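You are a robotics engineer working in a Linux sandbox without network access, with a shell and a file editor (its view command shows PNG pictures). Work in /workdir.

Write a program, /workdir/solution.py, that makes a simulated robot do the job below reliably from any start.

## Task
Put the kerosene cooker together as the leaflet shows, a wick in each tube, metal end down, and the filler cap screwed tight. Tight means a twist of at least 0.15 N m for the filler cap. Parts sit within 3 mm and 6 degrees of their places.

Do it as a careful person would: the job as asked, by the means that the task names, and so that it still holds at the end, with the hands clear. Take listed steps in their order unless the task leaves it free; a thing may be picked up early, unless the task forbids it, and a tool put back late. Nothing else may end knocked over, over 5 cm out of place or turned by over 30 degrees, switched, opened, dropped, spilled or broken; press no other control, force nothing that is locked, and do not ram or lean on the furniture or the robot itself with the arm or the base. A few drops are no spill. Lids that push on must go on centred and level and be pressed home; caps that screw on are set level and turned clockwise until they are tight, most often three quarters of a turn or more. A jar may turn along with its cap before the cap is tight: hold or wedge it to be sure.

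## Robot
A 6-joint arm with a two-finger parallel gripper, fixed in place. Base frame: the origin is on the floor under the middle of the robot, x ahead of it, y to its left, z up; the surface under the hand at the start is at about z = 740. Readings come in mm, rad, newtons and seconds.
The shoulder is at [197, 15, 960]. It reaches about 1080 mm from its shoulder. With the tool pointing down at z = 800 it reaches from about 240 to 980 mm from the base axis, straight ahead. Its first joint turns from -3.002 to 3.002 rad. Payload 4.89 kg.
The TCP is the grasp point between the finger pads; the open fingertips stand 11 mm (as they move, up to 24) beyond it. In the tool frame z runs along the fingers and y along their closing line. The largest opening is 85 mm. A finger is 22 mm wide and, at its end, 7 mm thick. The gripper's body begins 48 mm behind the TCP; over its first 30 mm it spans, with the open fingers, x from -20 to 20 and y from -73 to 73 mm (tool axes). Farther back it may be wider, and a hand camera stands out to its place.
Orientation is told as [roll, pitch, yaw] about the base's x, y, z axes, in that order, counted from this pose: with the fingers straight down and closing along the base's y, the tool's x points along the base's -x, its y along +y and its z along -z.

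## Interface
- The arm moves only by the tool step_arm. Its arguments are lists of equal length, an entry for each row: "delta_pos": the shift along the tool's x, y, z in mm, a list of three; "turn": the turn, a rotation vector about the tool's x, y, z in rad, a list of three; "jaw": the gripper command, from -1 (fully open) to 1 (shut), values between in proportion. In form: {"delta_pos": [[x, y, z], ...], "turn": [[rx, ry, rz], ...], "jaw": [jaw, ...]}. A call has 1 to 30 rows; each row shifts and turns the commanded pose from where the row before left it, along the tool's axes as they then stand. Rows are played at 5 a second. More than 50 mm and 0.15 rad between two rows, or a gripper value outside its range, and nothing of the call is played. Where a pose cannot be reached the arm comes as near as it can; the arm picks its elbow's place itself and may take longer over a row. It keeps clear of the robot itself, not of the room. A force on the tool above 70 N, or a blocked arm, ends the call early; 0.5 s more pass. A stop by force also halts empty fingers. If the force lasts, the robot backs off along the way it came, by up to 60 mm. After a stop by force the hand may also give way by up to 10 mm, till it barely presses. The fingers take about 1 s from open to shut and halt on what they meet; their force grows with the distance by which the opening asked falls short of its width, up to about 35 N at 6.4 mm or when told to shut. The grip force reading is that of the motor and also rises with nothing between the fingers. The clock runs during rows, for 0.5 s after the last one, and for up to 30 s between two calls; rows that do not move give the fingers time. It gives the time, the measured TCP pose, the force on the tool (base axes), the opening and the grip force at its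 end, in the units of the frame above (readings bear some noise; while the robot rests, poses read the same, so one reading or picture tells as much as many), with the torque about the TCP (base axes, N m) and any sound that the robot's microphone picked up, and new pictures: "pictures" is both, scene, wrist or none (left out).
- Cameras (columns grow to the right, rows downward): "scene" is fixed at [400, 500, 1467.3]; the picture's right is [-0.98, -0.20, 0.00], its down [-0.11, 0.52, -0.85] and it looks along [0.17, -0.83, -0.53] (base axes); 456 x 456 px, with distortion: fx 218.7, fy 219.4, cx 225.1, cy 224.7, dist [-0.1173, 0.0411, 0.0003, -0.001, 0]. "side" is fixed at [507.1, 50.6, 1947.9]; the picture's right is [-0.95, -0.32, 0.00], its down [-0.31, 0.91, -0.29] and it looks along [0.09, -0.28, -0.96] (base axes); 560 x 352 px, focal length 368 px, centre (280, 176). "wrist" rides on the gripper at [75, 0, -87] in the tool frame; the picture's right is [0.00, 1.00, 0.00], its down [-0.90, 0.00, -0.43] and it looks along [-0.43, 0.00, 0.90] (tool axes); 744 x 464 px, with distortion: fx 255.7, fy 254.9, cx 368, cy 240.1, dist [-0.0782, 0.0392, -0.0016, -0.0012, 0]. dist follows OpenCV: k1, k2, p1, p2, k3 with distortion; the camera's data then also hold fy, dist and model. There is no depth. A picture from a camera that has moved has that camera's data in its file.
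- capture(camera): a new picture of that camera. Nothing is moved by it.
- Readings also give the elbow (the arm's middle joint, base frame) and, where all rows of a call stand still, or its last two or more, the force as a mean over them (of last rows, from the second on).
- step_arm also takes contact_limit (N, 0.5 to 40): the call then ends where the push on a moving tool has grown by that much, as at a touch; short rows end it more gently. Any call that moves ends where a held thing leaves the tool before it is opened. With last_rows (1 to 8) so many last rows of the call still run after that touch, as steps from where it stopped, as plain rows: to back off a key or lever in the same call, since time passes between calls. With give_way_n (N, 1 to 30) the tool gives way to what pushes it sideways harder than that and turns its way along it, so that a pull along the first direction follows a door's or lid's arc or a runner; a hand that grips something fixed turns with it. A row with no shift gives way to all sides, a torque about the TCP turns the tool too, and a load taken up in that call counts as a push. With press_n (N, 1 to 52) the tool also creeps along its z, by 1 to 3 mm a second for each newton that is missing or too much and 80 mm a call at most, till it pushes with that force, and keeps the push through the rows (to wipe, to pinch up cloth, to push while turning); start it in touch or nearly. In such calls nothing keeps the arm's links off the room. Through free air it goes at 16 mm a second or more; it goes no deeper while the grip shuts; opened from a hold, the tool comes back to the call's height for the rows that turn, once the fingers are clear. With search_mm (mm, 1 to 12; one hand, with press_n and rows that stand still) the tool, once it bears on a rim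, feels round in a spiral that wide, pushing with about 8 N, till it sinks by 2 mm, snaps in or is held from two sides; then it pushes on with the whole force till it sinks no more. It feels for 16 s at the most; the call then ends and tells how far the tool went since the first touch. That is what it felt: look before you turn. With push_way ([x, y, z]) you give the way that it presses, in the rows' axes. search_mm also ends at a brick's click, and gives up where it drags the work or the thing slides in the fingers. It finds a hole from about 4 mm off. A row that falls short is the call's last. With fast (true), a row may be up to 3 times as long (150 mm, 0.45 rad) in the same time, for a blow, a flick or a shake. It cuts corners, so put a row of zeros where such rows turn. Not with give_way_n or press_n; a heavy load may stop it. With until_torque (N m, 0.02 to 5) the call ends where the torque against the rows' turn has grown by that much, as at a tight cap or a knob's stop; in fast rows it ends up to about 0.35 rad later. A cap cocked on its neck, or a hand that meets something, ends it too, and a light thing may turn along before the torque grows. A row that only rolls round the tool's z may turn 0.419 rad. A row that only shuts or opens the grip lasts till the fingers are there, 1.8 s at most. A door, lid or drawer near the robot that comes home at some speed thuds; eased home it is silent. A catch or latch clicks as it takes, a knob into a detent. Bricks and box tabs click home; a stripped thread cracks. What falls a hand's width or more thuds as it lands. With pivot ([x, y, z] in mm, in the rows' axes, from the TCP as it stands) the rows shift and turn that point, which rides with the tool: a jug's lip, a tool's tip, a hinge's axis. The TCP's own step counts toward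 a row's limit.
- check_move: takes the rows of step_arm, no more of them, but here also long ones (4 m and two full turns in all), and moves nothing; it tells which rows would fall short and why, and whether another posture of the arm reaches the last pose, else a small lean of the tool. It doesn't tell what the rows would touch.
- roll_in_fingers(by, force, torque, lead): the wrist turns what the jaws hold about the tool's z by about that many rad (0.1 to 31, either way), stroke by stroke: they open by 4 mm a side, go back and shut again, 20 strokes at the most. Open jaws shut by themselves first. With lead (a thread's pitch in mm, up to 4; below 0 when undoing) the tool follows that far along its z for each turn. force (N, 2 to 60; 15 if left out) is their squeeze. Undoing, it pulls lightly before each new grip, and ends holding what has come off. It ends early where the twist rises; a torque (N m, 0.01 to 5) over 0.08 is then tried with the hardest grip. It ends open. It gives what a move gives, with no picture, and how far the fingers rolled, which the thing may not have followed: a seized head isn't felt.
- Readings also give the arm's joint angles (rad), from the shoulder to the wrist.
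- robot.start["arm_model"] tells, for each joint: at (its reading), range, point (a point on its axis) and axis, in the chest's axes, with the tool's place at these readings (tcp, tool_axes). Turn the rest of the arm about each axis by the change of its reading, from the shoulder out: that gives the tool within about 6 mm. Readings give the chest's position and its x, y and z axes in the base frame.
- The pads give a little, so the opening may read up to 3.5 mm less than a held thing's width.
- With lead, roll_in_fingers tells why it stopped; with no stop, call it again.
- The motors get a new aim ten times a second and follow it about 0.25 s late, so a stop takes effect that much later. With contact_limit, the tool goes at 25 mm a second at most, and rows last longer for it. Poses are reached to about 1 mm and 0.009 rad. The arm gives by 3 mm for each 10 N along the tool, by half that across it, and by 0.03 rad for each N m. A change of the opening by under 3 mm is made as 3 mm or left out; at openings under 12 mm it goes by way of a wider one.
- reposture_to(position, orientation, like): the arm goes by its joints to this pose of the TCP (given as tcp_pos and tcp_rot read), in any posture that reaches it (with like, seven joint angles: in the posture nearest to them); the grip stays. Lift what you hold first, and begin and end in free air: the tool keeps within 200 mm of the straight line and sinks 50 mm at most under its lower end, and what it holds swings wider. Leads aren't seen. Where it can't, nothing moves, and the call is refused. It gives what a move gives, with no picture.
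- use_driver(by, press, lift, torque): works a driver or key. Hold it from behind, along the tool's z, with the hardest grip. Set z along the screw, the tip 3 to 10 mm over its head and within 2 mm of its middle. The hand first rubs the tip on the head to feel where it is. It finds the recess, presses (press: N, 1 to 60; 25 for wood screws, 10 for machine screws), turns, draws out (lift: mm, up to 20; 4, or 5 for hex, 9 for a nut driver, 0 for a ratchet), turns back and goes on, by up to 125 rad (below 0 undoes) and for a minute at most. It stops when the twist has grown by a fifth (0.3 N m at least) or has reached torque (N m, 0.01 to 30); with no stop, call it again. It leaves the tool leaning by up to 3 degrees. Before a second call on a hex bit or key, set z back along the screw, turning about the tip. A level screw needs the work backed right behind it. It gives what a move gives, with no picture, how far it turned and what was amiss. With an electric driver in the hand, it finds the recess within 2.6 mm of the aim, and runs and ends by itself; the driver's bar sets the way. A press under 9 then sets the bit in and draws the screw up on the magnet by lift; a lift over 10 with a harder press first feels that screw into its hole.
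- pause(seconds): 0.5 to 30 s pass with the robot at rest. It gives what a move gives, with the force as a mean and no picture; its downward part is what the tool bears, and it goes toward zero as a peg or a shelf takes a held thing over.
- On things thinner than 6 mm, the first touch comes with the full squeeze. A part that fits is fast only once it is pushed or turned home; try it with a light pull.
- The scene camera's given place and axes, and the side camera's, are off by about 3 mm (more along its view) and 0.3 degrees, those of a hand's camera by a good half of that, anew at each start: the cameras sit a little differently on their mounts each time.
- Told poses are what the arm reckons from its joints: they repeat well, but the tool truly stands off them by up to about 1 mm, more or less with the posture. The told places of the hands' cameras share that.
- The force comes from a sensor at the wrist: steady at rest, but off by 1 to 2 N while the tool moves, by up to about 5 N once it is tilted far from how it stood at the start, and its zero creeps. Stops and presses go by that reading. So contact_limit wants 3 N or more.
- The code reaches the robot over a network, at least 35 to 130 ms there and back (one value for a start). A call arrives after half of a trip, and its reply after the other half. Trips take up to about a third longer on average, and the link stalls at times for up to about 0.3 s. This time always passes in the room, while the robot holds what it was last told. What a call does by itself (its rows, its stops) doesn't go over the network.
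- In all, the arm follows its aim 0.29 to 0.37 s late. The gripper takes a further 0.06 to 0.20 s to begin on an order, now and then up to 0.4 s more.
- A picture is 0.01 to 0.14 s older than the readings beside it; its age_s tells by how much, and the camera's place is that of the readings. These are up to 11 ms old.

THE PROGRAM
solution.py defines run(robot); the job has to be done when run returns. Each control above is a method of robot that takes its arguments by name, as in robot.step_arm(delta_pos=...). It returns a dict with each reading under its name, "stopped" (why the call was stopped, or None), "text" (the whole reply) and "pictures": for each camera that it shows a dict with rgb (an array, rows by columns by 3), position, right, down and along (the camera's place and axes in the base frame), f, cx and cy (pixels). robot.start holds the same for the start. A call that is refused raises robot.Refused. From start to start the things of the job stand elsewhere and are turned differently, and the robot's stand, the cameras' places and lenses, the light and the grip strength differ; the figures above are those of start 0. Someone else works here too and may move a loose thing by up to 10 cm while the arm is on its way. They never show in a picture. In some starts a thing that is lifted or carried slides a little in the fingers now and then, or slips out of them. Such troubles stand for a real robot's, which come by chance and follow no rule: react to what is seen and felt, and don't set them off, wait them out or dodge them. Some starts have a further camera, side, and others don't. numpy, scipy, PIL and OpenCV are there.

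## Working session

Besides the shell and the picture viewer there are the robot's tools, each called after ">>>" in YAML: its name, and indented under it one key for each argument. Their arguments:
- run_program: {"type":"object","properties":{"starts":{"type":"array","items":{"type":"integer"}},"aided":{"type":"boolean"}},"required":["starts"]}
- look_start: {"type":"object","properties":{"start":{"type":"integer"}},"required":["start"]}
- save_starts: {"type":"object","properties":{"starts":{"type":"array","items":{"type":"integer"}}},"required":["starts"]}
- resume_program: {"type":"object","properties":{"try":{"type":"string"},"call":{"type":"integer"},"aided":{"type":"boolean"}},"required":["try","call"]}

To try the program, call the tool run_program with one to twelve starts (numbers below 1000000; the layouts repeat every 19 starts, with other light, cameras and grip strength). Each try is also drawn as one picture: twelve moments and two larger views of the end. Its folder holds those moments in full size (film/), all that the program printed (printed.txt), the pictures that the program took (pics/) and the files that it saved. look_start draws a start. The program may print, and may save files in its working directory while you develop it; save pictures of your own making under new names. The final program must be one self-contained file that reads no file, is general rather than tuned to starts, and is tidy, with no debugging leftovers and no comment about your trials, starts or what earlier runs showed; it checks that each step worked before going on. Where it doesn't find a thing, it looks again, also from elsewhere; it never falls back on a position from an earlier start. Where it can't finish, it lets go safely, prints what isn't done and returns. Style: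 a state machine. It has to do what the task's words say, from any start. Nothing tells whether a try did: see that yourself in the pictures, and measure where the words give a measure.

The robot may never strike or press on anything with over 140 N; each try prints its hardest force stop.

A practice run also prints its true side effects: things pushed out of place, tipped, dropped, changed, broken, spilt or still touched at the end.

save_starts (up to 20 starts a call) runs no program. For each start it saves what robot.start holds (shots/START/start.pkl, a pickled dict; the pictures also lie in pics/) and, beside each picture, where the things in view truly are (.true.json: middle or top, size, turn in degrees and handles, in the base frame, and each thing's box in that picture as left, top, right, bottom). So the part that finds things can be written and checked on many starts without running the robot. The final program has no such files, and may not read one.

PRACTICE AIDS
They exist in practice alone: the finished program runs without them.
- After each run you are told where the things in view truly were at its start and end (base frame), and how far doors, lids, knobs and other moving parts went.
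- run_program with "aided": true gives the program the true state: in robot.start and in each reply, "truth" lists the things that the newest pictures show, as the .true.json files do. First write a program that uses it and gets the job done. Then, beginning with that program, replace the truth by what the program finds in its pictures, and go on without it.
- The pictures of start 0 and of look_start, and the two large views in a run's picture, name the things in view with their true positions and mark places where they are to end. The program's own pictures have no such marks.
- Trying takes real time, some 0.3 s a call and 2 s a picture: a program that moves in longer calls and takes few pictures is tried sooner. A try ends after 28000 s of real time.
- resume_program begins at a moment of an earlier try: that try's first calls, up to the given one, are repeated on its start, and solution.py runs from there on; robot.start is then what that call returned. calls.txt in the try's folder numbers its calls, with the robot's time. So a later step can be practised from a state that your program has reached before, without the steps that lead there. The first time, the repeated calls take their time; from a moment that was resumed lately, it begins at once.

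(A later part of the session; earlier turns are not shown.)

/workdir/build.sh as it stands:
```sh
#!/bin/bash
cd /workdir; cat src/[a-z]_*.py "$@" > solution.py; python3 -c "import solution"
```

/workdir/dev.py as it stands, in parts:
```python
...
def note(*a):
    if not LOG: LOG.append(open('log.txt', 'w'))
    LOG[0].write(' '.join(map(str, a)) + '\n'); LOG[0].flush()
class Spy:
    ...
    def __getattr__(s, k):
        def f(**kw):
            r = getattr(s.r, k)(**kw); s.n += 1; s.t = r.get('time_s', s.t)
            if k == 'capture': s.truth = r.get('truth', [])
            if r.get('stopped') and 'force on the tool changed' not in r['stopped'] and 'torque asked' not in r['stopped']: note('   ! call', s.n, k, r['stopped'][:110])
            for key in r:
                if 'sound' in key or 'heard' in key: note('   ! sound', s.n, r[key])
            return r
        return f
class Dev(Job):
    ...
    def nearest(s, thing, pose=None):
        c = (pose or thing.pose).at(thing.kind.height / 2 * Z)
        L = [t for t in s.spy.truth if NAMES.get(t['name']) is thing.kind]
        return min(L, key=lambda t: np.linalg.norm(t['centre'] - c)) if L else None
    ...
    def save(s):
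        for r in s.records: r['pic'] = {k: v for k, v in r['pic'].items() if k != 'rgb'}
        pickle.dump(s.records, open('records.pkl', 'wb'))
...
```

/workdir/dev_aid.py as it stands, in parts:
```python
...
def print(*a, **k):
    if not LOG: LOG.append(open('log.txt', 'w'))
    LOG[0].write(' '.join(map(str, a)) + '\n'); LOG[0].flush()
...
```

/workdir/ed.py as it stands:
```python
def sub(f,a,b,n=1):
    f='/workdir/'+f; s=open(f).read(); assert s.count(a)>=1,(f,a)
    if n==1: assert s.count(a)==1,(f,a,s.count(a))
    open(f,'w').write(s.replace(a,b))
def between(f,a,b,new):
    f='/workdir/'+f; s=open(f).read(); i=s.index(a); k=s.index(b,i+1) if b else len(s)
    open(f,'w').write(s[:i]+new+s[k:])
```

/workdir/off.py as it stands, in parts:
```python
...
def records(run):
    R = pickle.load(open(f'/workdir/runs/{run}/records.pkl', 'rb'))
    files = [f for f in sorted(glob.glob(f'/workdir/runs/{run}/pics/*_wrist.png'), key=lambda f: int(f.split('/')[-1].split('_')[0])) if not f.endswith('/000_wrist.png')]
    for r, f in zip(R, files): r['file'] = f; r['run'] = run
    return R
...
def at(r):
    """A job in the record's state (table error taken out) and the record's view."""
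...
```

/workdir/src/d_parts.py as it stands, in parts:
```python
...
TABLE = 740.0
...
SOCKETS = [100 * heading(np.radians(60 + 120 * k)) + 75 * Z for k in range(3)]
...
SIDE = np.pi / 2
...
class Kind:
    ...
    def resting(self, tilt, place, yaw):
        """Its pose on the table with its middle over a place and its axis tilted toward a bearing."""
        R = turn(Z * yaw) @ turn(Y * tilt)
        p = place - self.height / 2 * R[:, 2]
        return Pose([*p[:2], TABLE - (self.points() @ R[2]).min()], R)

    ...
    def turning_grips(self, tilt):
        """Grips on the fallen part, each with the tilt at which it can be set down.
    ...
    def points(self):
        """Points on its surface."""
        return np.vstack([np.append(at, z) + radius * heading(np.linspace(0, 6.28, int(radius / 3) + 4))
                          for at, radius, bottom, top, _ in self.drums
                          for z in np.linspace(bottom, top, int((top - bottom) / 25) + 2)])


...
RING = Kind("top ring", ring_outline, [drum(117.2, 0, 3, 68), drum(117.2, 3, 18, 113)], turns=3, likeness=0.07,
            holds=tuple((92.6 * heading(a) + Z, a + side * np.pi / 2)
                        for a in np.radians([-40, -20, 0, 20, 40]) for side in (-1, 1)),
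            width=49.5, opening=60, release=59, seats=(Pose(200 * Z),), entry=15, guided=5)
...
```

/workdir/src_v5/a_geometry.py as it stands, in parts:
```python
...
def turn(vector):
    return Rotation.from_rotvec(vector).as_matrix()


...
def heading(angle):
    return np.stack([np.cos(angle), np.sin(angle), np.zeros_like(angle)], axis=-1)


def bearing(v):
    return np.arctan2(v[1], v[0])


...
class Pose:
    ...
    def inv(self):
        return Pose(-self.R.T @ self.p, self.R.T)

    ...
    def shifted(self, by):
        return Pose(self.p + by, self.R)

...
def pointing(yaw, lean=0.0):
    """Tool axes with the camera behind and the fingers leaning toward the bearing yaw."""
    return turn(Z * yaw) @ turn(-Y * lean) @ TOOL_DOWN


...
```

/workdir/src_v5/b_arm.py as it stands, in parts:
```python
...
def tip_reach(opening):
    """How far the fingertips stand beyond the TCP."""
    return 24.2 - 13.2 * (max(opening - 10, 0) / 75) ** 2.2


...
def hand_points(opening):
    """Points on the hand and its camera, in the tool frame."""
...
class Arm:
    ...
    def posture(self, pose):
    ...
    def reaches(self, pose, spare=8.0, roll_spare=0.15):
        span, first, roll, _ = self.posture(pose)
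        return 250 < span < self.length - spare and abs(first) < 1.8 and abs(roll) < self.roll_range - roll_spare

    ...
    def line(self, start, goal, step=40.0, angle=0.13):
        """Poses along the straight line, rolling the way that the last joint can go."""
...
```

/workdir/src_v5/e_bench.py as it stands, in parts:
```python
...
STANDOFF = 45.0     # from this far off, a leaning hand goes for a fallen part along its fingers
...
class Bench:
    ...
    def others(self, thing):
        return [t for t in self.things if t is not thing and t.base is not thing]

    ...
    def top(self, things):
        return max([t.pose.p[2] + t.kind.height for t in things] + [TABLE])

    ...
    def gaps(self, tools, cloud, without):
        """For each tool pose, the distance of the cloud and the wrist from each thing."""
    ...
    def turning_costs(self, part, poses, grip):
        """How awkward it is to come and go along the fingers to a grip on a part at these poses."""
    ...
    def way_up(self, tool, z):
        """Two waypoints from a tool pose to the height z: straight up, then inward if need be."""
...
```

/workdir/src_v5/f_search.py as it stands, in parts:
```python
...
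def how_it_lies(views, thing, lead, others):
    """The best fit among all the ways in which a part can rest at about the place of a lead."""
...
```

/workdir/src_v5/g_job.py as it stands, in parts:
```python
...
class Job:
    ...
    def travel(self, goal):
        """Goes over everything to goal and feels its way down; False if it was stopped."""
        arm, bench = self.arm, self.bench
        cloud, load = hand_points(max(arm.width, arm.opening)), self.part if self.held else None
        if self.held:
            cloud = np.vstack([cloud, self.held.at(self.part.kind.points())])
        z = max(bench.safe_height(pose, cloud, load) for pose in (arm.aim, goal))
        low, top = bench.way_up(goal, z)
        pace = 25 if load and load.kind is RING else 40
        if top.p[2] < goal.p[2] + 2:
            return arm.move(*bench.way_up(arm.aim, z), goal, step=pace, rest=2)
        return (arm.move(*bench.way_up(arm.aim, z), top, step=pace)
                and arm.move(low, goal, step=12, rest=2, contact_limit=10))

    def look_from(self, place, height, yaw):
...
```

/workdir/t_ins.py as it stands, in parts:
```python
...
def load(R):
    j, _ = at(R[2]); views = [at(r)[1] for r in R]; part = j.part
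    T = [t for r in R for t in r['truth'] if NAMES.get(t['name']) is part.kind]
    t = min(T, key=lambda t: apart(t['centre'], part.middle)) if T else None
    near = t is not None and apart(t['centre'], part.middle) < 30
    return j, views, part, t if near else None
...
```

```bash
cd /workdir && sed -n '/^ 304 /,/^ 330 /p' runs/022_start112/log.txt | cut -c1-190; cat > t_noway.py <<'E'
from off import *
for run, n in (('022_start110', 85), ('022_start118', 82)):
    R = records(run); r = [r for r in R if r['n'] > n][0] if False else [r for r in R if r['n'] == n][0]
    j, v = at(r); b = j.bench; part = j.part
    t = j.nearest(part); print(run, t['centre'], t['turned'] if 'turned' in t else t)
    views = [at(q)[1] for q in R if n - 8 <= q['n'] <= n][-3:]
    part.pose = how_it_lies(views, part, part.pose, b.others(part)).pose
    print(part.middle, np.degrees(bearing(part.pose.R[:, 2])), np.degrees(part.pose.tilt))
    hand = hand_points(part.kind.opening)
    for grip, nt in part.kind.turning_grips(part.pose.tilt):
        tools = [part.pose * grip * Pose(-back * Z) for back in (0, STANDOFF)]
        g = b.gaps(tools + [tools[1].shifted(r * Z) for r in (40, 90)], hand, part).min(0)
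        names = ['table'] + [t.kind.name for t in b.others(part)]
        print('  new tilt %.2f' % nt, [b.arm.reaches(t.shifted(20 * Z)) for t in tools], 'roll %.2f' % b.arm.posture(tools[0]).roll, [(n, round(x, 1)) for n, x in zip(names, g) if x < 10])
E
python3 t_noway.py
```

```text
 304  862.0 inspect 90:0.51(0.8) 1:0.22(0.3) 90:0.52(0.8) 90:0.50(0.3) 180:0.16(-0.6) q 0.51 n 212 sx 0.1 d [-0.1 -0.1 -0. ] r [-0.   0.  -0.2] | true-fit [-1.5 -1.   0. ] tilt 90 (90.0) z [
 304  862.0 found wick at [ 713.  -472.2  745. ]
 304  862.0 !! the wick has fallen over p [ 703.4 -501.1  795.5] F [-0.5  0.8 -1.1] w 23.8 g 0.1
 304  862.0 choose turn cost 90.46 lean 0.62 tilts [90.  0.] rest [ 410.  -624.8  740. ]
 307  874.4 locate q 0.43 n 83 sx 0.2 d [-0.3 -0.8  0. ] r [ 0.  -0.   0.1] | true-fit [-1.3 -0.2  0. ] tilt 90 (90.0) z [740.0, 750.0]
 311  880.7 down p [ 691.9 -524.9  768.2] F [-2.2  0.2 -0.4] w 23.8 g 0.0 err [0.2 0.9 0.6]
 312  882.3 table p [ 691.8 -525.5  766. ] F [-2.1 -0.3  0.2] w 23.8 g 0.0
 314  885.0 shut p [ 691.5 -525.3  767.3] F [-2.1 -0.1 -0.3] w 9.6 g 26.7
 316  888.9 !! the hand met something p [ 649.7 -531.4  986.7] F [-1.7 -0.2 -0.8] w 9.6 g 27.2
   ! call 317 step_arm stopped in row 10: the held thing left the tool; the commanded pose is now the measured one
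   ! sound 317 thud
 322  898.2 found leads likeness [0. 0.] tilts [0. 0.]
 338  927.2 found leads likeness [0.2 0. ] tilts [0. 0.]
 338  927.2 found tank at [ 623.4 -260.2  740. ]
 338  927.2 !! the wick slipped out p [ 573.9 -612.4 1070.2] F [-0.7  1.9 -1.1] w 0.0 g 22.0
 345  946.5 found leads likeness [0.1 0.1 0.1 0.  0.  0. ] tilts [ 90.    0.2  90.    0.7 180.  180. ]
 354  985.5 inspect 90:0.34(0.8) 1:0.18(-0.6) 90:0.34(0.8) 90:0.30(-0.1) 180:0.12(-0.4) q 0.34 n 226 sx 0.1 d [-1.  -2.4 -0. ] r [-0.   0.  -1.7] | true-fit [-1.6 -0.5 -0. ] tilt 90 (90.0) z
 363 1016.7 inspect 0:0.08(-0.0) 1:0.21(-0.3) 90:0.19(0.8) 90:0.10(0.0) 180:0.12(0.3) q 0.19 n 133 sx 0.4 d [-14.3  -8.5   5. ] r [-35.1  85.1  35. ] | true-fit [ 55.3 -37.9   0. ] tilt 90 (
 372 1054.3 inspect 90:0.10(0.6) 0:0.26(0.1) 90:0.20(0.8) 90:0.08(-0.3) 180:0.22(-0.1) q 0.20 n 174 sx 0.2 d [65.8 45.9 -0. ] r [  0.    0.  169.7] | true-fit [ 43.5 554.7  32. ] tilt 0 (90.
 388 1080.3 found leads likeness [0.2 0.1 0.1 0.1 0.  0. ] tilts [ 90.    0.2   0.1  90.  180.  180. ]
 397 1125.5 inspect 90:0.43(1.0) 1:0.23(-0.1) 90:0.44(1.0) 90:0.37(-0.1) 180:0.11(-0.2) q 0.43 n 235 sx 0.1 d [-0.8  1.  -0. ] r [-0.   0.  -0.4] | true-fit [-1.7 -0.6  0. ] tilt 90 (90.0) z
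 397 1125.5 found wick at [ 633.2 -434.1  745. ]
 397 1125.5 !! the wick has fallen over p [ 610.7 -456.5  799.8] F [-0.1  0.3 -1. ] w 24.1 g 0.0
 397 1125.5 choose turn cost 1068.77 lean 0.0 tilts [90. 90.] rest [ 731.9 -452.9  745. ]
 400 1142.3 locate q 0.28 n 83 sx 0.2 d [ 0.5 -0.4 -0. ] r [-0.   0.   0.4] | true-fit [-2.3 -0.1  0. ] tilt 90 (90.0) z [738.0, 752.0]
 405 1149.6 down p [ 612.  -455.4  764.4] F [-0.1  0.7 -1.1] w 24.1 g 0.1 err [ 0.7  0.5 -1.3]
 406 1150.8 table p [ 612.  -455.5  764.1] F [-0.1  0.8 -1. ] w 24.1 g 0.0
 408 1153.2 shut p [ 612.  -455.5  765.1] F [ 0.1  0.7 -1.3] w 9.9 g 26.6
 412 1165.2 in hand q 0.23 n 52 sx 0.5 d [-0.8  0.4  0. ] r [-0.2 -0.  -0.5] | true-fit [-1.5 -0.3 -0.1] tilt 90 (90.0) z [766.0, 777.0]
 415 1170.5 set down p [ 710.6 -473.8  764.9] F [ 0.2  0.5 -1.1] w 9.9 g 26.8 by [  0.    0.4 -26.2]
 426 1207.4 inspect 90:0.49(1.0) 0:0.38(0.3) 90:0.49(1.0) 90:0.44(0.0) 180:0.22(0.2) q 0.49 n 224 sx 0.1 d [-0.5 -0.   0. ] r [ 0.   0.  -0.5] | true-fit [-1.3 -0.4 -0. ] tilt 90 (90.0) z [7
 426 1207.4 found wick at [ 731.4 -452.9  745. ]
 426 1207.4 !! the wick has fallen over p [ 709.5 -474.5  796.3] F [ 0.   0.5 -1.2] w 23.8 g 0.1
 426 1207.4 choose turn cost 50.6 lean -0.95 tilts [90.  0.] rest [ 435.  -299.8  740. ]
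 430 1224.6 locate q 0.71 n 83 sx 0.2 d [0.2 0.4 0. ] r [ 0.  -0.   0.1] | true-fit [-1.5 -0.7 -0. ] tilt 90 (90.0) z [739.0, 751.0]
 433 1229.9 down p [ 688.1 -494.7  764.8] F [-0.5 -0.7 -0.2] w 23.8 g 0.1 err [-0.5  0.2  0.3]
 434 1231.4 table p [ 688.3 -494.6  763.2] F [-1.3 -0.4  0.6] w 23.8 g 0.0
 436 1233.9 shut p [ 688.1 -494.6  764. ] F [-1.2 -0.2  0.2] w 9.6 g 27.3
 440 1248.2 in hand q 0.81 n 29 sx 0.5 d [-0.9  1.4 -0.4] r [-1.5  0.2 -0.1] | true-fit [-0.3 -0.   0.5] tilt 0 (1.2) z [767.0, 829.0]
 443 1253.5 set down p [ 436.2 -279.8  799.5] F [ 1.   0.9 -0.9] w 9.6 g 26.6 by [  0.7   0.3 -26.2]
 454 1285.3 inspect 0:0.63(0.2) 0:0.61(0.2) 90:0.13(0.1) 90:0.10(0.4) 180:0.15(-0.0) q 0.63 n 170 sx 0.3 d [ 1.   0.6 -0. ] r [ 0.  -0.1 -0. ] | true-fit [-1.   0.2  0. ] tilt 0 (0.1) z [740
 454 1285.3 found wick at [ 436.  -299.2  740. ]
 454 1285.3 choose wick cost 285.03 lean 0.0 roll -0.08
 457 1297.6 locate q 0.72 n 57 sx 0.5 d [-0.1  0.1  0. ] r [ 0.1 -0.1  0. ] | true-fit [-0.8  0.1 -0. ] tilt 0 (0.2) z [740.0, 802.0]
 459 1301.0 down p [ 435.8 -299.5  815.4] F [ 0.1  0.6 -0.9] w 23.8 g 0.1 err [ 0.1 -0.3  0.2]
 460 1302.4 shut p [ 435.7 -299.5  815.4] F [ 0.4  0.3 -0.6] w 9.9 g 26.6
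 461 1303.9 carry cost 277.24 roll -0.41
 464 1311.3 in hand q 0.70 n 31 sx 0.5 d [ 0.2 -0.6  0. ] r [0.2 0.2 0. ] | true-fit [-0.5 -0.4 -0.1] tilt 0 (0.3) z [861.0, 923.0]
 464 1311.3 tank q 0.87 n 516 sx 0.1 d [-0.7 -0.1  0. ] r [ 0.  -0.   0.1] | true-fit [-0.7  0.3 -0.5] tilt 0 (0.0) z [740.0, 843.0]
 466 1313.4 in hand q 0.75 n 29 sx 0.5 d [-0.2  0.4 -0. ] r [-0.3 -0.2 -0. ] | true-fit [-0.4  0.3  0.1] tilt 0 (0.5) z [841.0, 903.0]
 466 1313.4 tank q 0.85 n 483 sx 0.1 d [0.  0.2 0. ] r [ 0.  -0.   0.1] | true-fit [-0.8  0.1 -0.5] tilt 0 (0.0) z [740.0, 843.0]
 470 1321.7 lowered p [ 658.2 -267.7  870.5] F [ 0.2  0.2 -0.5] w 9.9 g 26.8 off [-0.2  0.2  0.1]
 470 1321.7 confirm p [ 658.2 -267.7  870.5] F [ 0.2  0.2 -0.5] w 9.9 g 26.8 off [-0.2  0.2  0.1] tilt 0.34
 473 1324.4 tank q 0.82 n 505 sx 0.0 d [ 0.2 -0.1  0. ] r [ 0. -0.  0.] | true-fit [-0.9  0.2 -0.5] tilt 0 (0.0) z [740.0, 843.0]
 473 1324.4 check q 0.97 n 32 sx 0.8 d [-0.1  0.   0.1] r [-0.1 -0.1 -0. ] | true-fit [-1.  -0.2 -0.1] tilt 0 (0.1) z [795.0, 857.0]
 473 1324.4 choose inner sleeve cost 0.07 lean 0.0 roll 0.06
 476 1332.4 locate q 0.96 n 70 sx 0.1 d [-0.6  0.8  0. ] r [-0. -0.  0.] | true-fit [-1.3 -0.2  1.9] tilt 0 (0.0) z [740.0, 824.0]
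 481 1339.6 down p [ 512.3 -440.7  817.8] F [ 0.2  0.7 -1.9] w 76.9 g 0.0 err [-0.  -0.9  0.1]
 482 1341.8 shut p [ 512.3 -440.6  817.9] F [ 0.4  0.6 -1.4] w 55.1 g 26.2
dropped inner sleeve at [ 510.  -449.8  740. ] lean 0.59
 487 1359.4 !! the inner sleeve slipped out p [ 492.5 -462.4  846. ] F [-0.5  0.7 -0.5] w 85.1 g 0.1
 494 1371.4 found leads likeness [0.6 0.  0.  0. ] tilts [ 0. 90.  0. 90.]
 503 1400.5 inspect 0:0.88(-0.3) 0:0.88(-0.3) 90:0.08(-0.4) 90:0.09(0.4) 180:0.55(0.3) q 0.88 n 210 sx 0.1 d [-0.3  0.  -0. ] r [ 0. -0. -0.] | true-fit [-1.1 -0.5  1.9] tilt 0 (0.0) z [740.
 503 1400.5 found inner sleeve at [ 527.1 -438.5  740. ]
 503 1400.5 choose inner sleeve cost 0.09 lean 0.0 roll 0.08
 506 1411.3 locate q 0.99 n 70 sx 0.1 d [0.1 0.3 0. ] r [-0. -0.  0.] | true-fit [-1.2 -0.7  1.9] tilt 0 (0.0) z [740.0, 824.0]
 511 1418.4 down p [ 526.9 -439.5  817.7] F [ 0.   0.5 -1. ] w 76.6 g 0.0 err [-0.3 -1.2  0. ]
 512 1420.5 shut p [ 526.8 -439.4  817.9] F [ 0.1  0.8 -0.7] w 55.1 g 26.6
 513 1421.9 carry cost 0.04 roll -0.09
 516 1429.0 in hand q 0.94 n 33 sx 0.4 d [-0.4  1.  -0.2] r [ 0.  -0.1 -0. ] | true-fit [-0.7 -0.8  2.3] tilt 0 (0.1) z [871.0, 956.0]
 516 1429.0 tank q 0.93 n 384 sx 0.1 d [ 0.1 -0.1  0. ] r [ 0. -0. -0.] | true-fit [-1.   0.3 -0.5] tilt 0 (0.0) z [740.0, 843.0]
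 519 1431.7 in hand q 0.89 n 34 sx 0.4 d [-0.3 -0.1 -0. ] r [ 0.1 -0.1  0. ] | true-fit [-1.4 -0.6  2.2] tilt 0 (0.2) z [861.0, 946.0]
 519 1431.7 tank q 0.89 n 374 sx 0.1 d [0.3 0.1 0. ] r [-0.  -0.   0.1] | true-fit [-1.3  0.2 -0.5] tilt 0 (0.0) z [740.0, 843.0]
 520 1435.2 lowered p [ 623.  -260.9  913. ] F [ 0.4  0.3 -0.8] w 55.1 g 26.7 off [-0.1 -0.2  0.3]
 521 1435.2 in hand q 0.84 n 35 sx 0.4 d [ 0.3 -0.   0. ] r [-0.  0. -0.] | true-fit [-0.8 -1.   1.6] tilt 0 (0.2) z [835.0, 919.0]
 521 1435.2 tank q 0.81 n 366 sx 0.1 d [-0.1  0.1 -0. ] r [ 0. -0. -0.] | true-fit [-1.1  0.  -0.5] tilt 0 (0.0) z [740.0, 843.0]
 521 1435.2 confirm p [ 623.  -260.9  913. ] F [ 0.4  0.3 -0.8] w 55.1 g 26.7 off [-0.2 -0.3  0.3] tilt 0.21
 524 1438.6 tank q 0.86 n 478 sx 0.1 d [-0.  -0.1 -0. ] r [ 0. -0. -0.] | true-fit [-1.1  0.1 -0.5] tilt 0 (0.0) z [740.0, 843.0]
 524 1438.6 check q 0.75 n 70 sx 0.8 d [-0.4  0.1 -0.3] r [0.3 0.5 0. ] | true-fit [-1.  -0.8  2.2] tilt 0 (0.6) z [835.0, 919.0]
 524 1438.6 choose outer sleeve cost 313.29 lean 0.0 roll -0.02
 527 1447.5 locate q 0.71 n 277 sx 0.1 d [-1.2 -0.3 -0. ] r [-0. -0.  0.] | true-fit [-0.9 -0.2  0. ] tilt 0 (0.0) z [740.0, 820.0]
 531 1454.0 down p [ 418.5 -377.   815.3] F [ 0.5  0.8 -1.5] w 24.1 g 0.0 err [-0.8 -0.1  0.1]
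 532 1455.7 shut p [ 418.5 -377.   815.3] F [ 0.   0.8 -1.5] w 4.0 g 24.3
dropped outer sleeve at [ 710.  -474.8  740. ] lean 0.83
 537 1474.8 !! the outer sleeve slipped out p [ 694.8 -422.9  851.6] F [ 0.2 -0.6 -2.6] w 59.7 g 0.1
 545 1491.8 found leads likeness [0.3 0.1] tilts [ 0. 90.]
 554 1524.6 inspect 0:0.53(0.0) 0:0.53(0.0) 90:0.13(0.0) 90:0.13(0.0) q 0.53 n 889 sx 0.0 d [-0.4  0.3 -0. ] r [-0. -0.  0.] | true-fit [-1.  -0.6  0. ] tilt 0 (0.0) z [740.0, 820.0]
 554 1524.6 found outer sleeve at [ 694.  -468.4  740. ]
 554 1524.6 choose outer sleeve cost 313.29 lean 0.0 roll 0.0
 557 1537.2 locate q 0.58 n 278 sx 0.1 d [-0.   0.1 -0. ] r [-0.  0.  0.] | true-fit [-1.  -0.6  0. ] tilt 0 (0.0) z [740.0, 820.0]
 559 1541.6 down p [ 657.6 -498.8  813.1] F [ 0.8  1.1 -1.3] w 23.8 g 0.1 err [ 0.2  0.3 -2.1]
 560 1543.1 shut p [ 657.6 -498.7  813.2] F [ 1.   1.  -1.1] w 4.0 g 23.4
 561 1544.5 carry cost 308.77 roll 0.0
 564 1549.5 in hand q 0.83 n 197 sx 0.9 d [-0.5 -0.6  3.3] r [ 0.4 -0.2  0. ] | true-fit [-0.7 -0.3 -1.4] tilt 0 (0.4) z [927.0, 1007.0]
 564 1549.5 tank q 0.86 n 382 sx 0.1 d [ 0.3 -0.1  0. ] r [-0. -0. -0.] | true-fit [-1.4  0.2 -0.5] tilt 0 (0.0) z [740.0, 843.0]
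 566 1551.2 in hand q 0.82 n 210 sx 0.9 d [-0.1  0.5  0.3] r [-0.2 -0.  -0. ] | true-fit [-1.3 -0.9 -1.5] tilt 1 (0.4) z [921.0, 1002.0]
 566 1551.2 tank q 0.86 n 376 sx 0.1 d [-0.2 -0.1 -0. ] r [ 0.  -0.  -0.1] | true-fit [-1.2  0.3 -0.5] tilt 0 (0.0) z [740.0, 843.0]
 569 1561.3 lowered p [ 590.6 -295.3  913. ] F [ 0.5  1.2 -0.9] w 4.0 g 23.5 off [0.3 0.4 1.5]
 570 1561.3 in hand q 0.71 n 165 sx 0.9 d [-0.1  0.2  0.4] r [-0.1 -0.1  0. ] | true-fit [-0.7 -0.8 -1.1] tilt 0 (0.4) z [835.0, 915.0]
 570 1561.3 tank q 0.83 n 270 sx 0.1 d [-0.3  0.3 -0. ] r [-0. -0.  0.] | true-fit [-0.9 -0.  -0.5] tilt 0 (0.0) z [740.0, 843.0]
 570 1561.3 confirm p [ 590.6 -295.3  913. ] F [ 0.5  1.2 -0.9] w 4.0 g 23.5 off [0.9 0.6 1.1] tilt 0.37
 573 1564.4 tank q 0.66 n 574 sx 0.1 d [ 0.4 -0.2  0. ] r [0.  0.  0.1] | true-fit [-1.3  0.2 -0.5] tilt 0 (0.0) z [740.0, 843.0]
 573 1564.4 check q 0.72 n 219 sx 0.3 d [ 0.3 -0.3  0.8] r [-0.1 -0.1 -0. ] | true-fit [-1.6 -0.6 -0.8] tilt 0 (0.1) z [835.0, 915.0]
 573 1564.4 choose leg cost 1.55 lean 0.0 roll -0.5
 576 1570.3 locate q 0.89 n 132 sx 0.5 d [ 0.1 -0.2  0. ] r [ 0.  -0.2  0. ] | true-fit [-1.3  0.6  0. ] tilt 0 (0.2) z [750.0, 906.0]
 581 1578.7 down p [724.7 111.8 882.7] F [ 0.6  0.7 -0.9] w 30.0 g 0.0 err [0.6 0.4 0.5]
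 582 1580.1 shut p [724.6 111.9 882.8] F [ 0.3  0.5 -0.9] w 13.9 g 26.5
dropped leg at [ 385.  -349.8  740. ] lean 0.65
 587 1600.0 !! the leg slipped out p [ 419.8 -344.7  874.1] F [-0.1 -0.5 -1.9] w 85.1 g 0.1
 594 1616.1 found leads likeness [0.3 0.2 0.  0. ] tilts [92.2 92.2  1.8  0.4]
 603 1658.6 inspect 92:0.66(0.0) 2:0.23(0.0) 92:0.39(0.0) 92:0.66(0.0) q 0.66 n 485 sx 0.1 d [ 0.4  0.7 -0. ] r [ 0. -0. -0.] | true-fit [-3.1 -1.1  0.6] tilt 92 (92.2) z [730.0, 769.0]
 603 1658.6 found leg at [ 378.9 -418.6  752.5]
 603 1658.6 !! the leg has fallen over p [ 453.2 -394.   810.3] F [ 0.3  0.4 -0.3] w 29.7 g 0.0
 603 1658.6 choose turn cost 1015.1 lean -0.0 tilts [92.2 92.2] rest [ 404.9 -394.7  752.5]
 606 1671.3 locate q 0.61 n 187 sx 0.1 d [-1.5 -0.7 -0. ] r [ 0. -0.  0.] | true-fit [-1.6 -0.4  0.6] tilt 92 (92.2) z [730.0, 769.0]
 610 1677.7 down p [ 450.1 -392.8  764.6] F [ 0.7  0.2 -0.6] w 29.7 g 0.0 err [-0.5 -0.2 -1.1]
 611 1678.8 table p [ 450.2 -392.7  763.7] F [ 0.6  0.2 -0.6] w 29.7 g 0.1
 613 1681.3 shut p [ 450.1 -392.7  764.8] F [ 0.6  0.4 -1.2] w 13.5 g 26.5
 617 1694.8 in hand q 0.48 n 131 sx 0.1 d [ 0.4  1.  -0.5] r [-0.1  0.1 -0.2] | true-fit [-1.9 -0.5  0. ] tilt 92 (92.5) z [756.0, 796.0]
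 619 1699.1 set down p [ 458.6 -450.5  764.7] F [ 0.5  0.  -0.9] w 13.5 g 26.8 by [ -0.5   0.  -25.7]
 630 1737.9 inspect 92:0.64(0.0) 1:0.11(0.0) 92:0.66(0.0) 92:0.38(0.0) q 0.64 n 490 sx 0.1 d [ 0.4  0.2 -0. ] r [-0.  -0.  -0.2] | true-fit [-2.1 -0.1 -0.4] tilt 92 (92.2) z [730.0, 769.0]
 630 1737.9 found leg at [ 405.2 -394.5  752.5]
 630 1737.9 !! the leg has fallen over p [ 459.1 -449.9  808.6] F [ 0.6  0.2 -1.3] w 29.7 g 0.1
 630 1737.9 choose turn cost 36.27 lean -0.79 tilts [92.2  0. ] rest [ 560.  -449.8  740. ]
 633 1751.8 locate q 0.76 n 140 sx 0.2 d [-0.3 -0.2 -0. ] r [-0.  -0.   0.1] | true-fit [-1.9 -0.1 -0.4] tilt 92 (92.2) z [730.0, 769.0]
 636 1757.0 down p [ 471.9 -461.2  765.3] F [-1.5 -1.8 -1.5] w 29.7 g 0.0 err [ 0.1  0.6 -1. ]
 637 1758.3 table p [ 472.4 -461.2  764.6] F [-1.8 -1.6 -1. ] w 29.7 g 0.0
 639 1761.0 shut p [ 472.3 -461.1  765.8] F [-1.2 -1.4 -1.4] w 13.5 g 26.9
 643 1775.7 in hand q 0.82 n 49 sx 0.5 d [-1.3  1.  -0.3] r [-0.5  0.2  0.1] | true-fit [-1.7  0.6 -2. ] tilt 0 (0.5) z [765.0, 921.0]
 647 1781.9 set down p [ 547.2 -437.4  835.2] F [ 1.6  0.6 -0.5] w 13.5 g 26.8 by [  0.2   0.  -23.6]
 658 1803.7 inspect 0:0.93(0.0) 0:0.94(0.0) 92:0.10(0.0) 92:0.11(0.0) q 0.93 n 395 sx 0.2 d [ 0.6 -0.2 -0. ] r [-0. -0. -0.] | true-fit [-1.6 -0.   0. ] tilt 0 (0.1) z [740.0, 896.0]
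 658 1803.7 found leg at [ 560.6 -450.   740. ]
 658 1803.7 choose leg cost 0.04 lean 0.0 roll 0.03
 661 1811.3 locate q 0.96 n 132 sx 0.4 d [ 0.3 -0.3  0. ] r [-0.2 -0.1 -0. ] | true-fit [-1.7 -0.   0. ] tilt 0 (0.3) z [740.0, 896.0]
 663 1816.5 down p [ 560.1 -450.   872.1] F [ 0.6  0.1 -1.6] w 30.0 g 0.1 err [-0.4 -0.2 -0.1]
 664 1817.9 shut p [ 560.  -450.1  872.3] F [ 0.   0.2 -0.9] w 13.9 g 26.4
 665 1819.3 carry cost 0.03 roll 0.07
 668 1824.5 in hand q 0.63 n 96 sx 0.5 d [ 0.   0.9 -0.3] r [-0.1  1.4  0.1] | true-fit [-3.4  1.   0.1] tilt 0 (1.2) z [926.0, 1082.0]
 668 1824.5 tank q 0.82 n 694 sx 0.1 d [0.5 0.1 0. ] r [ 0.   0.  -0.1] | true-fit [-1.8  0.1 -0.5] tilt 0 (0.0) z [740.0, 843.0]
 672 1832.1 in hand q 0.67 n 88 sx 0.5 d [ 0.8 -0.6 -0.2] r [ 0.1  0.1 -0. ] | true-fit [-2.5  0.6 -0.8] tilt 1 (0.1) z [819.0, 976.0]
 672 1832.1 tank q 0.61 n 359 sx 0.1 d [-0.6  0.1  0. ] r [-0.  0. -0.] | true-fit [-1.2 -0.  -0.5] tilt 0 (0.0) z [740.0, 843.0]
 673 1835.3 lowered p [ 693.7 -325.9  929.4] F [ 0.4 -0.3 -1. ] w 13.9 g 27.4 off [-0.2 -0.6  0.6]
 674 1835.3 in hand q 0.60 n 87 sx 0.5 d [ 0.2  0.5 -0.2] r [-0.2  0.1 -0. ] | true-fit [-2.3  0.3 -0.8] tilt 1 (0.2) z [797.0, 954.0]
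 674 1835.3 tank q 0.51 n 300 sx 0.1 d [-0.3  0.3 -0. ] r [-0.  -0.   0.1] | true-fit [-0.9 -0.3 -0.5] tilt 0 (0.0) z [740.0, 843.0]
 674 1835.3 confirm p [ 693.7 -325.9  929.4] F [ 0.4 -0.3 -1. ] w 13.9 g 27.4 off [-0.1 -0.3  0.8] tilt 0.25
 677 1838.8 tank q 0.73 n 665 sx 0.1 d [ 1.  -0.5  0. ] r [-0.   0.  -0.2] | true-fit [-1.9  0.2 -0.5] tilt 0 (0.0) z [740.0, 843.0]
 677 1838.8 check q 0.79 n 132 sx 0.5 d [ 0.  -0.2  0.2] r [-0.3 -0.3 -0. ] | true-fit [-2.2 -0.4 -0.2] tilt 0 (0.4) z [797.0, 953.0]
022_start110 [564.0, -175.0, 751.0] {'name': 'fuel strainer', 'centre': [564.0, -175.0, 751.0], 'size': [26.0, 26.0, 29.0], 'yaw': 173.0, 'tilt': 85, 'foot_top_z': [733.0, 769.0]}
[ 565.5 -174.3  751.8] -94.950488425785 84.79775367919348
  new tilt 0.00 [np.True_, np.True_] roll 0.51 [('tank', np.float64(-13.9)), ('inner sleeve', np.float64(-15.2))]
  new tilt 0.00 [np.True_, np.True_] roll 0.62 [('tank', np.float64(-10.9)), ('inner sleeve', np.float64(-0.4))]
  new tilt 0.00 [np.True_, np.True_] roll -2.41 [('tank', np.float64(-5.1)), ('inner sleeve', np.float64(-23.3))]
  new tilt 1.48 [np.True_, np.True_] roll 1.07 [('tank', np.float64(-1.5))]
  new tilt 1.48 [np.True_, np.True_] roll -2.07 [('tank', np.float64(-1.5))]
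022_start118 [635.0, -174.0, 751.0] {'name': 'fuel strainer', 'centre': [635.0, -174.0, 751.0], 'size': [26.0, 26.0, 29.0], 'yaw': 178.0, 'tilt': 85, 'foot_top_z': [733.0, 769.0]}
[ 636.4 -174.7  751.8] -91.20617480556858 84.79775367877552
  new tilt 0.00 [np.True_, np.True_] roll 0.54 [('tank', np.float64(-19.2)), ('inner sleeve', np.float64(-8.6))]
  new tilt 0.00 [np.True_, np.True_] roll 0.65 [('tank', np.float64(-12.1)), ('inner sleeve', np.float64(-8.7))]
  new tilt 0.00 [np.True_, np.True_] roll -2.38 [('tank', np.float64(-8.4)), ('inner sleeve', np.float64(-8.7))]
  new tilt 1.48 [np.True_, np.True_] roll 1.07 [('tank', np.float64(5.5)), ('inner sleeve', np.float64(-4.5))]
  new tilt 1.48 [np.True_, np.True_] roll -2.07 [('tank', np.float64(5.5)), ('inner sleeve', np.float64(-4.5))]
```

```bash
cd /workdir && sed -n '314,319p' runs/022_start112/calls.txt | cut -c1-600; ls runs/022_start112; for f in runs/01[3457]_*/log.txt runs/02*/log.txt; do grep -B6 -A1 "left the tool" $f | awk -v f=$f '/ shut p/{s=$0} /left the tool/{c=$0} /slipped|lost|dropped/{if(c!=""){print f; print "   " substr(s,1,50); print "   " substr(c,1,50); print "   " substr($0,1,85); c=""}}'; done
```

```text
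314 885.0 s step_arm
315 886.5 s step_arm
316 888.9 s step_arm
317 891.4 s step_arm
318 891.5 s capture
319 894.3 s step_arm
calls.txt
film
film.png
log.txt
pics
printed.txt
records.pkl
solution.py
runs/013_start16/log.txt
    283  620.2 shut p [ 543.9 -354.5  827.4] F [-0.8 
      ! call 285 step_arm stopped in row 4: the held 
    285  623.4 !! the outer sleeve slipped out p [ 542.8 -354.4  986.5] F [-0.7  0.5  0.
runs/013_start3/log.txt
    226  504.6 shut p [ 393.  -322.   828.6] F [-0.1 
      ! call 228 step_arm stopped in row 5: the held 
    228  508.1 !! the outer sleeve slipped out p [ 392.3 -321.2 1026.1] F [-0.3  0.2  0.
runs/014_start37/log.txt
    294  737.1 shut p [ 315.5 -499.9  837.2] F [-0.4 
      ! call 296 step_arm stopped in row 6: the held 
    296  740.8 !! the heat shield slipped out p [ 314.6 -500.7 1037.9] F [ 0.1 -0.1 -0.5
runs/014_start37/log.txt
    311  776.3 shut p [ 180.9 -533.4  836.9] F [-0.2 
      ! call 313 step_arm stopped in row 14: the held
    313  782.0 !! the heat shield slipped out p [ 470.5 -422.5 1037.6] F [-0.2  0.1 -1.5
runs/014_start37/log.txt
    326  815.0 shut p [ 439.2 -438.9  837.3] F [-0.1 
      ! call 327 step_arm stopped in row 4: the held 
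    327  816.7 !! the heat shield slipped out p [ 439.3 -438.3  861.2] F [ 0.1  0.1 -1.7
runs/015_start54/log.txt
    211  475.5 shut p [ 680.5 -551.   818.7] F [-0.1 
      ! call 212 step_arm stopped in row 4: the held 
    212  477.4 !! the inner sleeve slipped out p [ 680.9 -551.   848. ] F [-0.5  1.2 11.
runs/022_start118/log.txt
    385 1068.1 shut p [ 459.1 -340.8  814.5] F [-0.3 
      ! call 387 step_arm stopped in row 5: the held 
    387 1071.2 !! the outer sleeve slipped out p [ 459.4 -339.2  976.2] F [ 0.3 -0.5  0.
```

```bash
cd /workdir && cat > t_short.py <<'E'
from off import *
R = records('022_start112'); r = [r for r in R if r['n'] == 307][0]
j, v = at(r); a = j.arm
tool = j.part.pose * j.grip; j.held = j.grip.inv(); a.aim = tool.shifted(24 * Z); a.width = 9.6; a.opening = 0
def move(*goals, step=40, angle=.13, **k):
    p = a.aim
    for g in goals:
        for q in a.line(p, g, step, angle): print(q.p, 'span %.0f first %.2f roll %.2f' % a.posture(q)[:3], 'tilt %.2f' % np.arccos(-q.R[2, 2]))
        p = g
    a.aim = p; return True
a.move = move
j.travel(j.rest.shifted(26 * Z) * j.held.inv())
E
python3 t_short.py | head -40
```

```text
[ 691.9 -525.   826. ] span 779 first -1.00 roll -2.29 tilt 0.62
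[ 691.9 -525.   860.4] span 784 first -1.00 roll -2.29 tilt 0.62
[ 691.9 -525.   894.8] span 791 first -1.00 roll -2.29 tilt 0.62
[ 691.9 -525.   929.2] span 799 first -1.00 roll -2.29 tilt 0.62
[ 691.9 -525.   963.6] span 809 first -1.00 roll -2.29 tilt 0.62
[ 684.9 -519.2  987.8] span 808 first -1.00 roll -2.29 tilt 0.62
[ 669.1 -525.8  987.8] span 814 first -1.00 roll -2.21 tilt 0.57
[ 653.4 -532.4  987.8] span 820 first -1.00 roll -2.12 tilt 0.54
[ 637.6 -539.   987.8] span 825 first -1.00 roll -2.02 tilt 0.51
[ 621.8 -545.6  987.8] span 828 first -1.00 roll -1.93 tilt 0.49
[ 606.1 -552.2  987.8] span 831 first -1.00 roll -1.84 tilt 0.48
[ 590.3 -558.8  987.8] span 833 first -0.99 roll -1.74 tilt 0.48
[ 574.5 -565.4  987.8] span 833 first -0.99 roll -1.64 tilt 0.50
[ 558.7 -572.   987.8] span 833 first -0.99 roll -1.55 tilt 0.52
[ 543.  -578.6  987.8] span 831 first -0.99 roll -1.45 tilt 0.56
[ 527.2 -585.2  987.8] span 828 first -0.99 roll -1.35 tilt 0.60
[ 511.4 -591.8  987.8] span 824 first -0.98 roll -1.25 tilt 0.65
[ 495.7 -598.4  987.8] span 819 first -0.98 roll -1.15 tilt 0.71
[ 479.9 -605.   987.8] span 813 first -0.98 roll -1.04 tilt 0.76
[ 464.1 -611.6  987.8] span 806 first -0.99 roll -0.94 tilt 0.82
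[ 448.4 -618.2  987.8] span 799 first -0.99 roll -0.83 tilt 0.89
[ 432.6 -624.8  987.8] span 790 first -0.99 roll -0.73 tilt 0.95
[ 432.6 -624.8  987.8] span 790 first -0.99 roll -0.73 tilt 0.95
[ 432.6 -624.8  976. ] span 786 first -0.99 roll -0.73 tilt 0.95
[ 432.6 -624.8  964.3] span 783 first -0.99 roll -0.73 tilt 0.95
[ 432.6 -624.8  952.5] span 780 first -0.99 roll -0.73 tilt 0.95
[ 432.6 -624.8  940.7] span 777 first -0.99 roll -0.73 tilt 0.95
[ 432.6 -624.8  928.9] span 775 first -0.99 roll -0.73 tilt 0.95
[ 432.6 -624.8  917.1] span 772 first -0.99 roll -0.73 tilt 0.95
[ 432.6 -624.8  905.3] span 770 first -0.99 roll -0.73 tilt 0.95
[ 432.6 -624.8  893.5] span 768 first -0.99 roll -0.73 tilt 0.95
[ 432.6 -624.8  881.8] span 766 first -0.99 roll -0.73 tilt 0.95
[ 432.6 -624.8  870. ] span 764 first -0.99 roll -0.73 tilt 0.95
[ 432.6 -624.8  858.2] span 762 first -0.99 roll -0.73 tilt 0.95
[ 432.6 -624.8  846.4] span 761 first -0.99 roll -0.73 tilt 0.95
[ 432.6 -624.8  834.6] span 760 first -0.99 roll -0.73 tilt 0.95
[ 432.6 -624.8  822.8] span 758 first -0.99 roll -0.73 tilt 0.95
```

```bash
cd /workdir && python3 - <<'E'
from ed import *
sub('src/g_job.py', """        low, top = bench.way_up(goal, z)
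        pace = 25 if load and load.kind is RING else 40
        if top.p[2] < goal.p[2] + 2:
            return arm.move(*bench.way_up(arm.aim, z), goal, step=pace, rest=2)
        return (arm.move(*bench.way_up(arm.aim, z), top, step=pace)
                and arm.move(low, goal, step=12, rest=2, contact_limit=10))
""", """        rise, (low, top) = bench.way_up(arm.aim, z), bench.way_up(goal, z)
        pace = 25 if load and load.kind is RING else 40
        way = [*rise, *map(bench.within_reach, arm.line(rise[1], top, pace - 1, 0.125)[:-1]), top]
        if top.p[2] < goal.p[2] + 2:
            return arm.move(*way[:-1], goal, step=pace, rest=2)
        return arm.move(*way, step=pace) and arm.move(low, goal, step=12, rest=2, contact_limit=10)
""")
sub('dev.py', """            for key in r:
""", """            for key in r:
                if 'out of reach' in key: note('   ! call', s.n, key[:90], str(r[key])[:100])
""")
E
./build.sh dev.py; python3 t_short.py | head -24 | tail -19; cat t_turn.py
```

```text
[ 684.9 -519.2  987.8] span 808 first -1.00 roll -2.29 tilt 0.62
[ 663.7 -521.1  987.8] span 808 first -1.01 roll -2.21 tilt 0.57
[ 643.8 -523.8  987.8] span 808 first -1.01 roll -2.12 tilt 0.54
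[ 624.  -526.3  987.8] span 807 first -1.01 roll -2.03 tilt 0.51
[ 605.7 -529.9  987.8] span 807 first -1.01 roll -1.94 tilt 0.49
[ 588.3 -534.2  987.8] span 807 first -1.00 roll -1.84 tilt 0.48
[ 571.8 -539.3  987.8] span 807 first -1.00 roll -1.75 tilt 0.48
[ 556.1 -545.1  987.8] span 807 first -1.00 roll -1.65 tilt 0.50
[ 541.1 -551.8  987.8] span 807 first -0.99 roll -1.55 tilt 0.52
[ 526.9 -559.4  987.8] span 807 first -0.99 roll -1.45 tilt 0.56
[ 513.4 -567.9  987.8] span 807 first -0.99 roll -1.35 tilt 0.60
[ 501.  -578.1  987.8] span 808 first -0.99 roll -1.25 tilt 0.65
[ 488.4 -588.5  987.8] span 808 first -0.98 roll -1.15 tilt 0.71
[ 476.3 -599.8  987.8] span 807 first -0.98 roll -1.04 tilt 0.76
[ 464.1 -611.6  987.8] span 806 first -0.99 roll -0.94 tilt 0.82
[ 448.4 -618.2  987.8] span 799 first -0.99 roll -0.83 tilt 0.89
[ 432.6 -624.8  987.8] span 790 first -0.99 roll -0.73 tilt 0.95
[ 432.6 -624.8  987.8] span 790 first -0.99 roll -0.73 tilt 0.95
[ 432.6 -624.8  976. ] span 786 first -0.99 roll -0.73 tilt 0.95
from t_plan import *
rng = np.random.default_rng(int(sys.argv[1]))
for s in range(0, 19, 2):
  for kind in (STRAINER, CAP, WICK, INNER, OUTER, LEG):
    j = bench_of(s); b = j.bench; build_to(j, kind)
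    if not b.loose(kind): continue
    part = b.loose(kind)[0]; part.take_off(); tilt = kind.tumbles[rng.integers(len(kind.tumbles))]
    for _ in range(500):
        t = rng.uniform(); c = t * part.pose.p + (1 - t) * b.tank.pose.p + np.r_[rng.normal(0, 60, 2), 0]
        pose = kind.resting(tilt, c, rng.uniform(0, 6.28))
        if b.on_ground(c) and min(from_drums(o.pose.local(pose.at(kind.points())), o.kind.drums).min() for o in b.others(part)) > 3 and apart(c, b.tank.pose.p) > 125: break
    gap = min(from_drums(o.pose.local(pose.at(kind.points())), o.kind.drums).min() for o in b.others(part))
    part.pose = pose; out = f'{s:2d} {kind.name[:6]:6s} {np.degrees(tilt):3.0f} gap {gap:3.0f} r {apart(c, j.arm.hub):.0f}'; t0 = time.process_time()
    for _ in range(5):
        way = b.way_to_turn(part)
        if not way: out += ' | NONE'; break
        out += f' | lean {-np.arcsin((way[0] * way[1]).R[2, 0]):.2f} -> {np.degrees(way[2].tilt):.0f} c{b.cost:.0f}'; part.pose = way[2]
        if not part.pose.tumbled: out += ' then %.0f' % b.choose_grip(part, kind.seats[-1])[0]; break
    print(out, '%.0fs' % (time.process_time() - t0))
```

```bash
cd /workdir && (timeout 560 python3 t_turn.py 1 > /tmp/turn1.txt &) ; timeout 560 python3 t_turn.py 2 > /tmp/turn2.txt; sleep 5; cat /tmp/turn1.txt /tmp/turn2.txt | wc -l; grep -h NONE /tmp/turn1.txt /tmp/turn2.txt
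```

```text
120
 2 filler  90 gap  11 r 694 | NONE 0s
 2 leg     92 gap   6 r 880 | NONE 0s
 6 strain  85 gap   4 r 612 | NONE 0s
 6 filler  90 gap   4 r 652 | NONE 0s
 6 wick   180 gap  14 r 658 | lean 0.62 -> 90 c465 | NONE 2s
 8 filler  90 gap   5 r 666 | NONE 0s
12 filler  90 gap   8 r 594 | NONE 0s
12 leg     92 gap  13 r 922 | NONE 0s
14 strain 180 gap  19 r 641 | lean -0.95 -> 85 c505 | NONE 2s
16 filler  90 gap  13 r 678 | NONE 0s
16 outer   90 gap   9 r 670 | NONE 0s
 2 leg     92 gap   5 r 874 | NONE 0s
 6 strain  85 gap  11 r 634 | NONE 0s
 6 filler  90 gap   9 r 613 | NONE 0s
 6 leg     92 gap   7 r 917 | NONE 0s
 8 inner   90 gap  36 r 651 | NONE 0s
12 filler  90 gap  36 r 580 | NONE 0s
12 wick    90 gap  29 r 675 | NONE 0s
18 leg     92 gap   3 r 833 | NONE 0s
```

```bash
cd /workdir && python3 - <<'E'
from ed import *
between('src/d_parts.py', "        ways = [(turned, 0.0, 0.62 - SIDE)", "    def points(self):", '''        ways = [(turned, pointing(yaw, lean)) for yaw, lean in ((0, 0.62 - SIDE), (0, 0.78 - SIDE), (np.pi, 0.62))]
        if not pinch[1]:
            sways = (0,) if flipped or self.width < 20 else (0, -0.3, 0.3)
            ways += [(tilt, turn(X * sway) @ pointing(yaw, lean))
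                     for sway, lean, yaw in product(sways, (0, -0.35, 0.35), (0, np.pi))]
        for new_tilt, axes in ways:
            rests = [self.resting(t, np.zeros(3), 0.0) for t in (tilt, new_tilt)]
            axes = rests[0].R.T @ axes
            tips = (pinch if flipped or new_tilt < tilt else self.height / 2 * Z) + 9 * axes[:, 2]
            for rest in rests:
                lowest = rest.at(tips)[2] - np.abs(rest.R[2] @ axes) @ (11, self.width / 2 + 12, 0)
                tips = tips + max(TABLE + 1.5 - lowest, 0) * rest.R[2]
            yield Pose(tips - axes[:, 2] * tip_reach(self.width), axes), new_tilt

''')
between('src/e_bench.py', "        for grip, new_tilt in kind.turning_grips(tilt):", "        self.cost = best[0]", '''        for grip, new_tilt in kind.turning_grips(tilt):
            take = self.turning_costs(part, poses, grip) + 900 * (new_tilt == tilt)
            if take.min() < best[0]:
                rests = [kind.resting(new_tilt, place, yaw) for place in places for yaw in yaws]
                put = take.min() + self.turning_costs(part, rests, grip)
                if new_tilt:
                    put += np.min([self.turning_costs(part, rests, again) + 400 * (last == new_tilt)
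                                   for again, last in kind.turning_grips(new_tilt) if last < tilt], axis=0)
                if put.min() < best[0]:
                    best = put.min(), (poses[take.argmin()], grip, rests[put.argmin()])
''')
E
sed -n '/def turning_grips/,/def points/p' src/d_parts.py; ./build.sh dev.py; (timeout 560 python3 t_turn.py 1 > /tmp/turn1.txt &) ; timeout 560 python3 t_turn.py 2 > /tmp/turn2.txt; sleep 10; cat /tmp/turn1.txt /tmp/turn2.txt | wc -l; grep -h NONE /tmp/turn1.txt /tmp/turn2.txt;  cat /tmp/turn1.txt /tmp/turn2.txt | awk '{print $NF}' | sort -n | tail -3
```

```text
    def turning_grips(self, tilt):
        """Grips on the fallen part, each with the tilt at which it can be set down.

        The tool leans one way to take it and the other way to set it down, which gives it
        a quarter turn; an upright tool only moves it to a better place.
        """
        flipped, pinch = tilt > 2.5, np.array(self.pinch, float)
        if flipped:
            pinch[2] = self.height - pinch[2]
        turned = self.tumbles[0] if flipped else 0.0
        ways = [(turned, pointing(yaw, lean)) for yaw, lean in ((0, 0.62 - SIDE), (0, 0.78 - SIDE), (np.pi, 0.62))]
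        if not pinch[1]:
            sways = (0,) if flipped or self.width < 20 else (0, -0.3, 0.3)
            ways += [(tilt, turn(X * sway) @ pointing(yaw, lean))
                     for sway, lean, yaw in product(sways, (0, -0.35, 0.35), (0, np.pi))]
        for new_tilt, axes in ways:
            rests = [self.resting(t, np.zeros(3), 0.0) for t in (tilt, new_tilt)]
            axes = rests[0].R.T @ axes
            tips = (pinch if flipped or new_tilt < tilt else self.height / 2 * Z) + 9 * axes[:, 2]
            for rest in rests:
                lowest = rest.at(tips)[2] - np.abs(rest.R[2] @ axes) @ (11, self.width / 2 + 12, 0)
                tips = tips + max(TABLE + 1.5 - lowest, 0) * rest.R[2]
            yield Pose(tips - axes[:, 2] * tip_reach(self.width), axes), new_tilt

    def points(self):
120
 2 filler  90 gap  11 r 694 | NONE 0s
 2 leg     92 gap   6 r 880 | NONE 0s
 6 strain  85 gap   4 r 612 | NONE 0s
 6 filler  90 gap   4 r 652 | NONE 0s
 8 filler  90 gap   5 r 666 | NONE 0s
12 filler  90 gap   8 r 594 | NONE 0s
12 leg     92 gap  13 r 922 | NONE 0s
16 filler  90 gap  13 r 678 | NONE 0s
16 outer   90 gap   9 r 670 | NONE 0s
 6 filler  90 gap   9 r 613 | NONE 0s
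 6 leg     92 gap   7 r 917 | NONE 0s
12 wick    90 gap  29 r 675 | NONE 0s
18 leg     92 gap   3 r 833 | NONE 0s
21s
24s
25s
```

```bash
cd /workdir && cat > dev_far.py <<'E'


class Far(Dev):
    """Practice only: pushes the tank away from the robot first."""
    pushed = False
    def choose(s):
        if s.pushed: return Dev.choose(s)
        s.pushed = True; b = s.bench; pull = 75 * heading(bearing(b.tank.pose.p - s.arm.hub) - 0.2)
        tips = min(b.tank.pose.at(SOCKETS), key=lambda p: p @ pull) - 10 * Z
        axes = pointing(bearing(b.tank.pose.p - tips)); real = b.way_to_draw
        def once(thing):
            b.way_to_draw = real
            return pull, Pose(tips - axes[:, 2] * tip_reach(20), axes), 40
        b.way_to_draw = once; s.wanted = b.tank
        return s.draw_in
def run(robot):
    j = Far(robot)
    try: j.run()
    finally: j.save()
E
./build.sh dev.py dev_far.py
```

```text
(no output)
```

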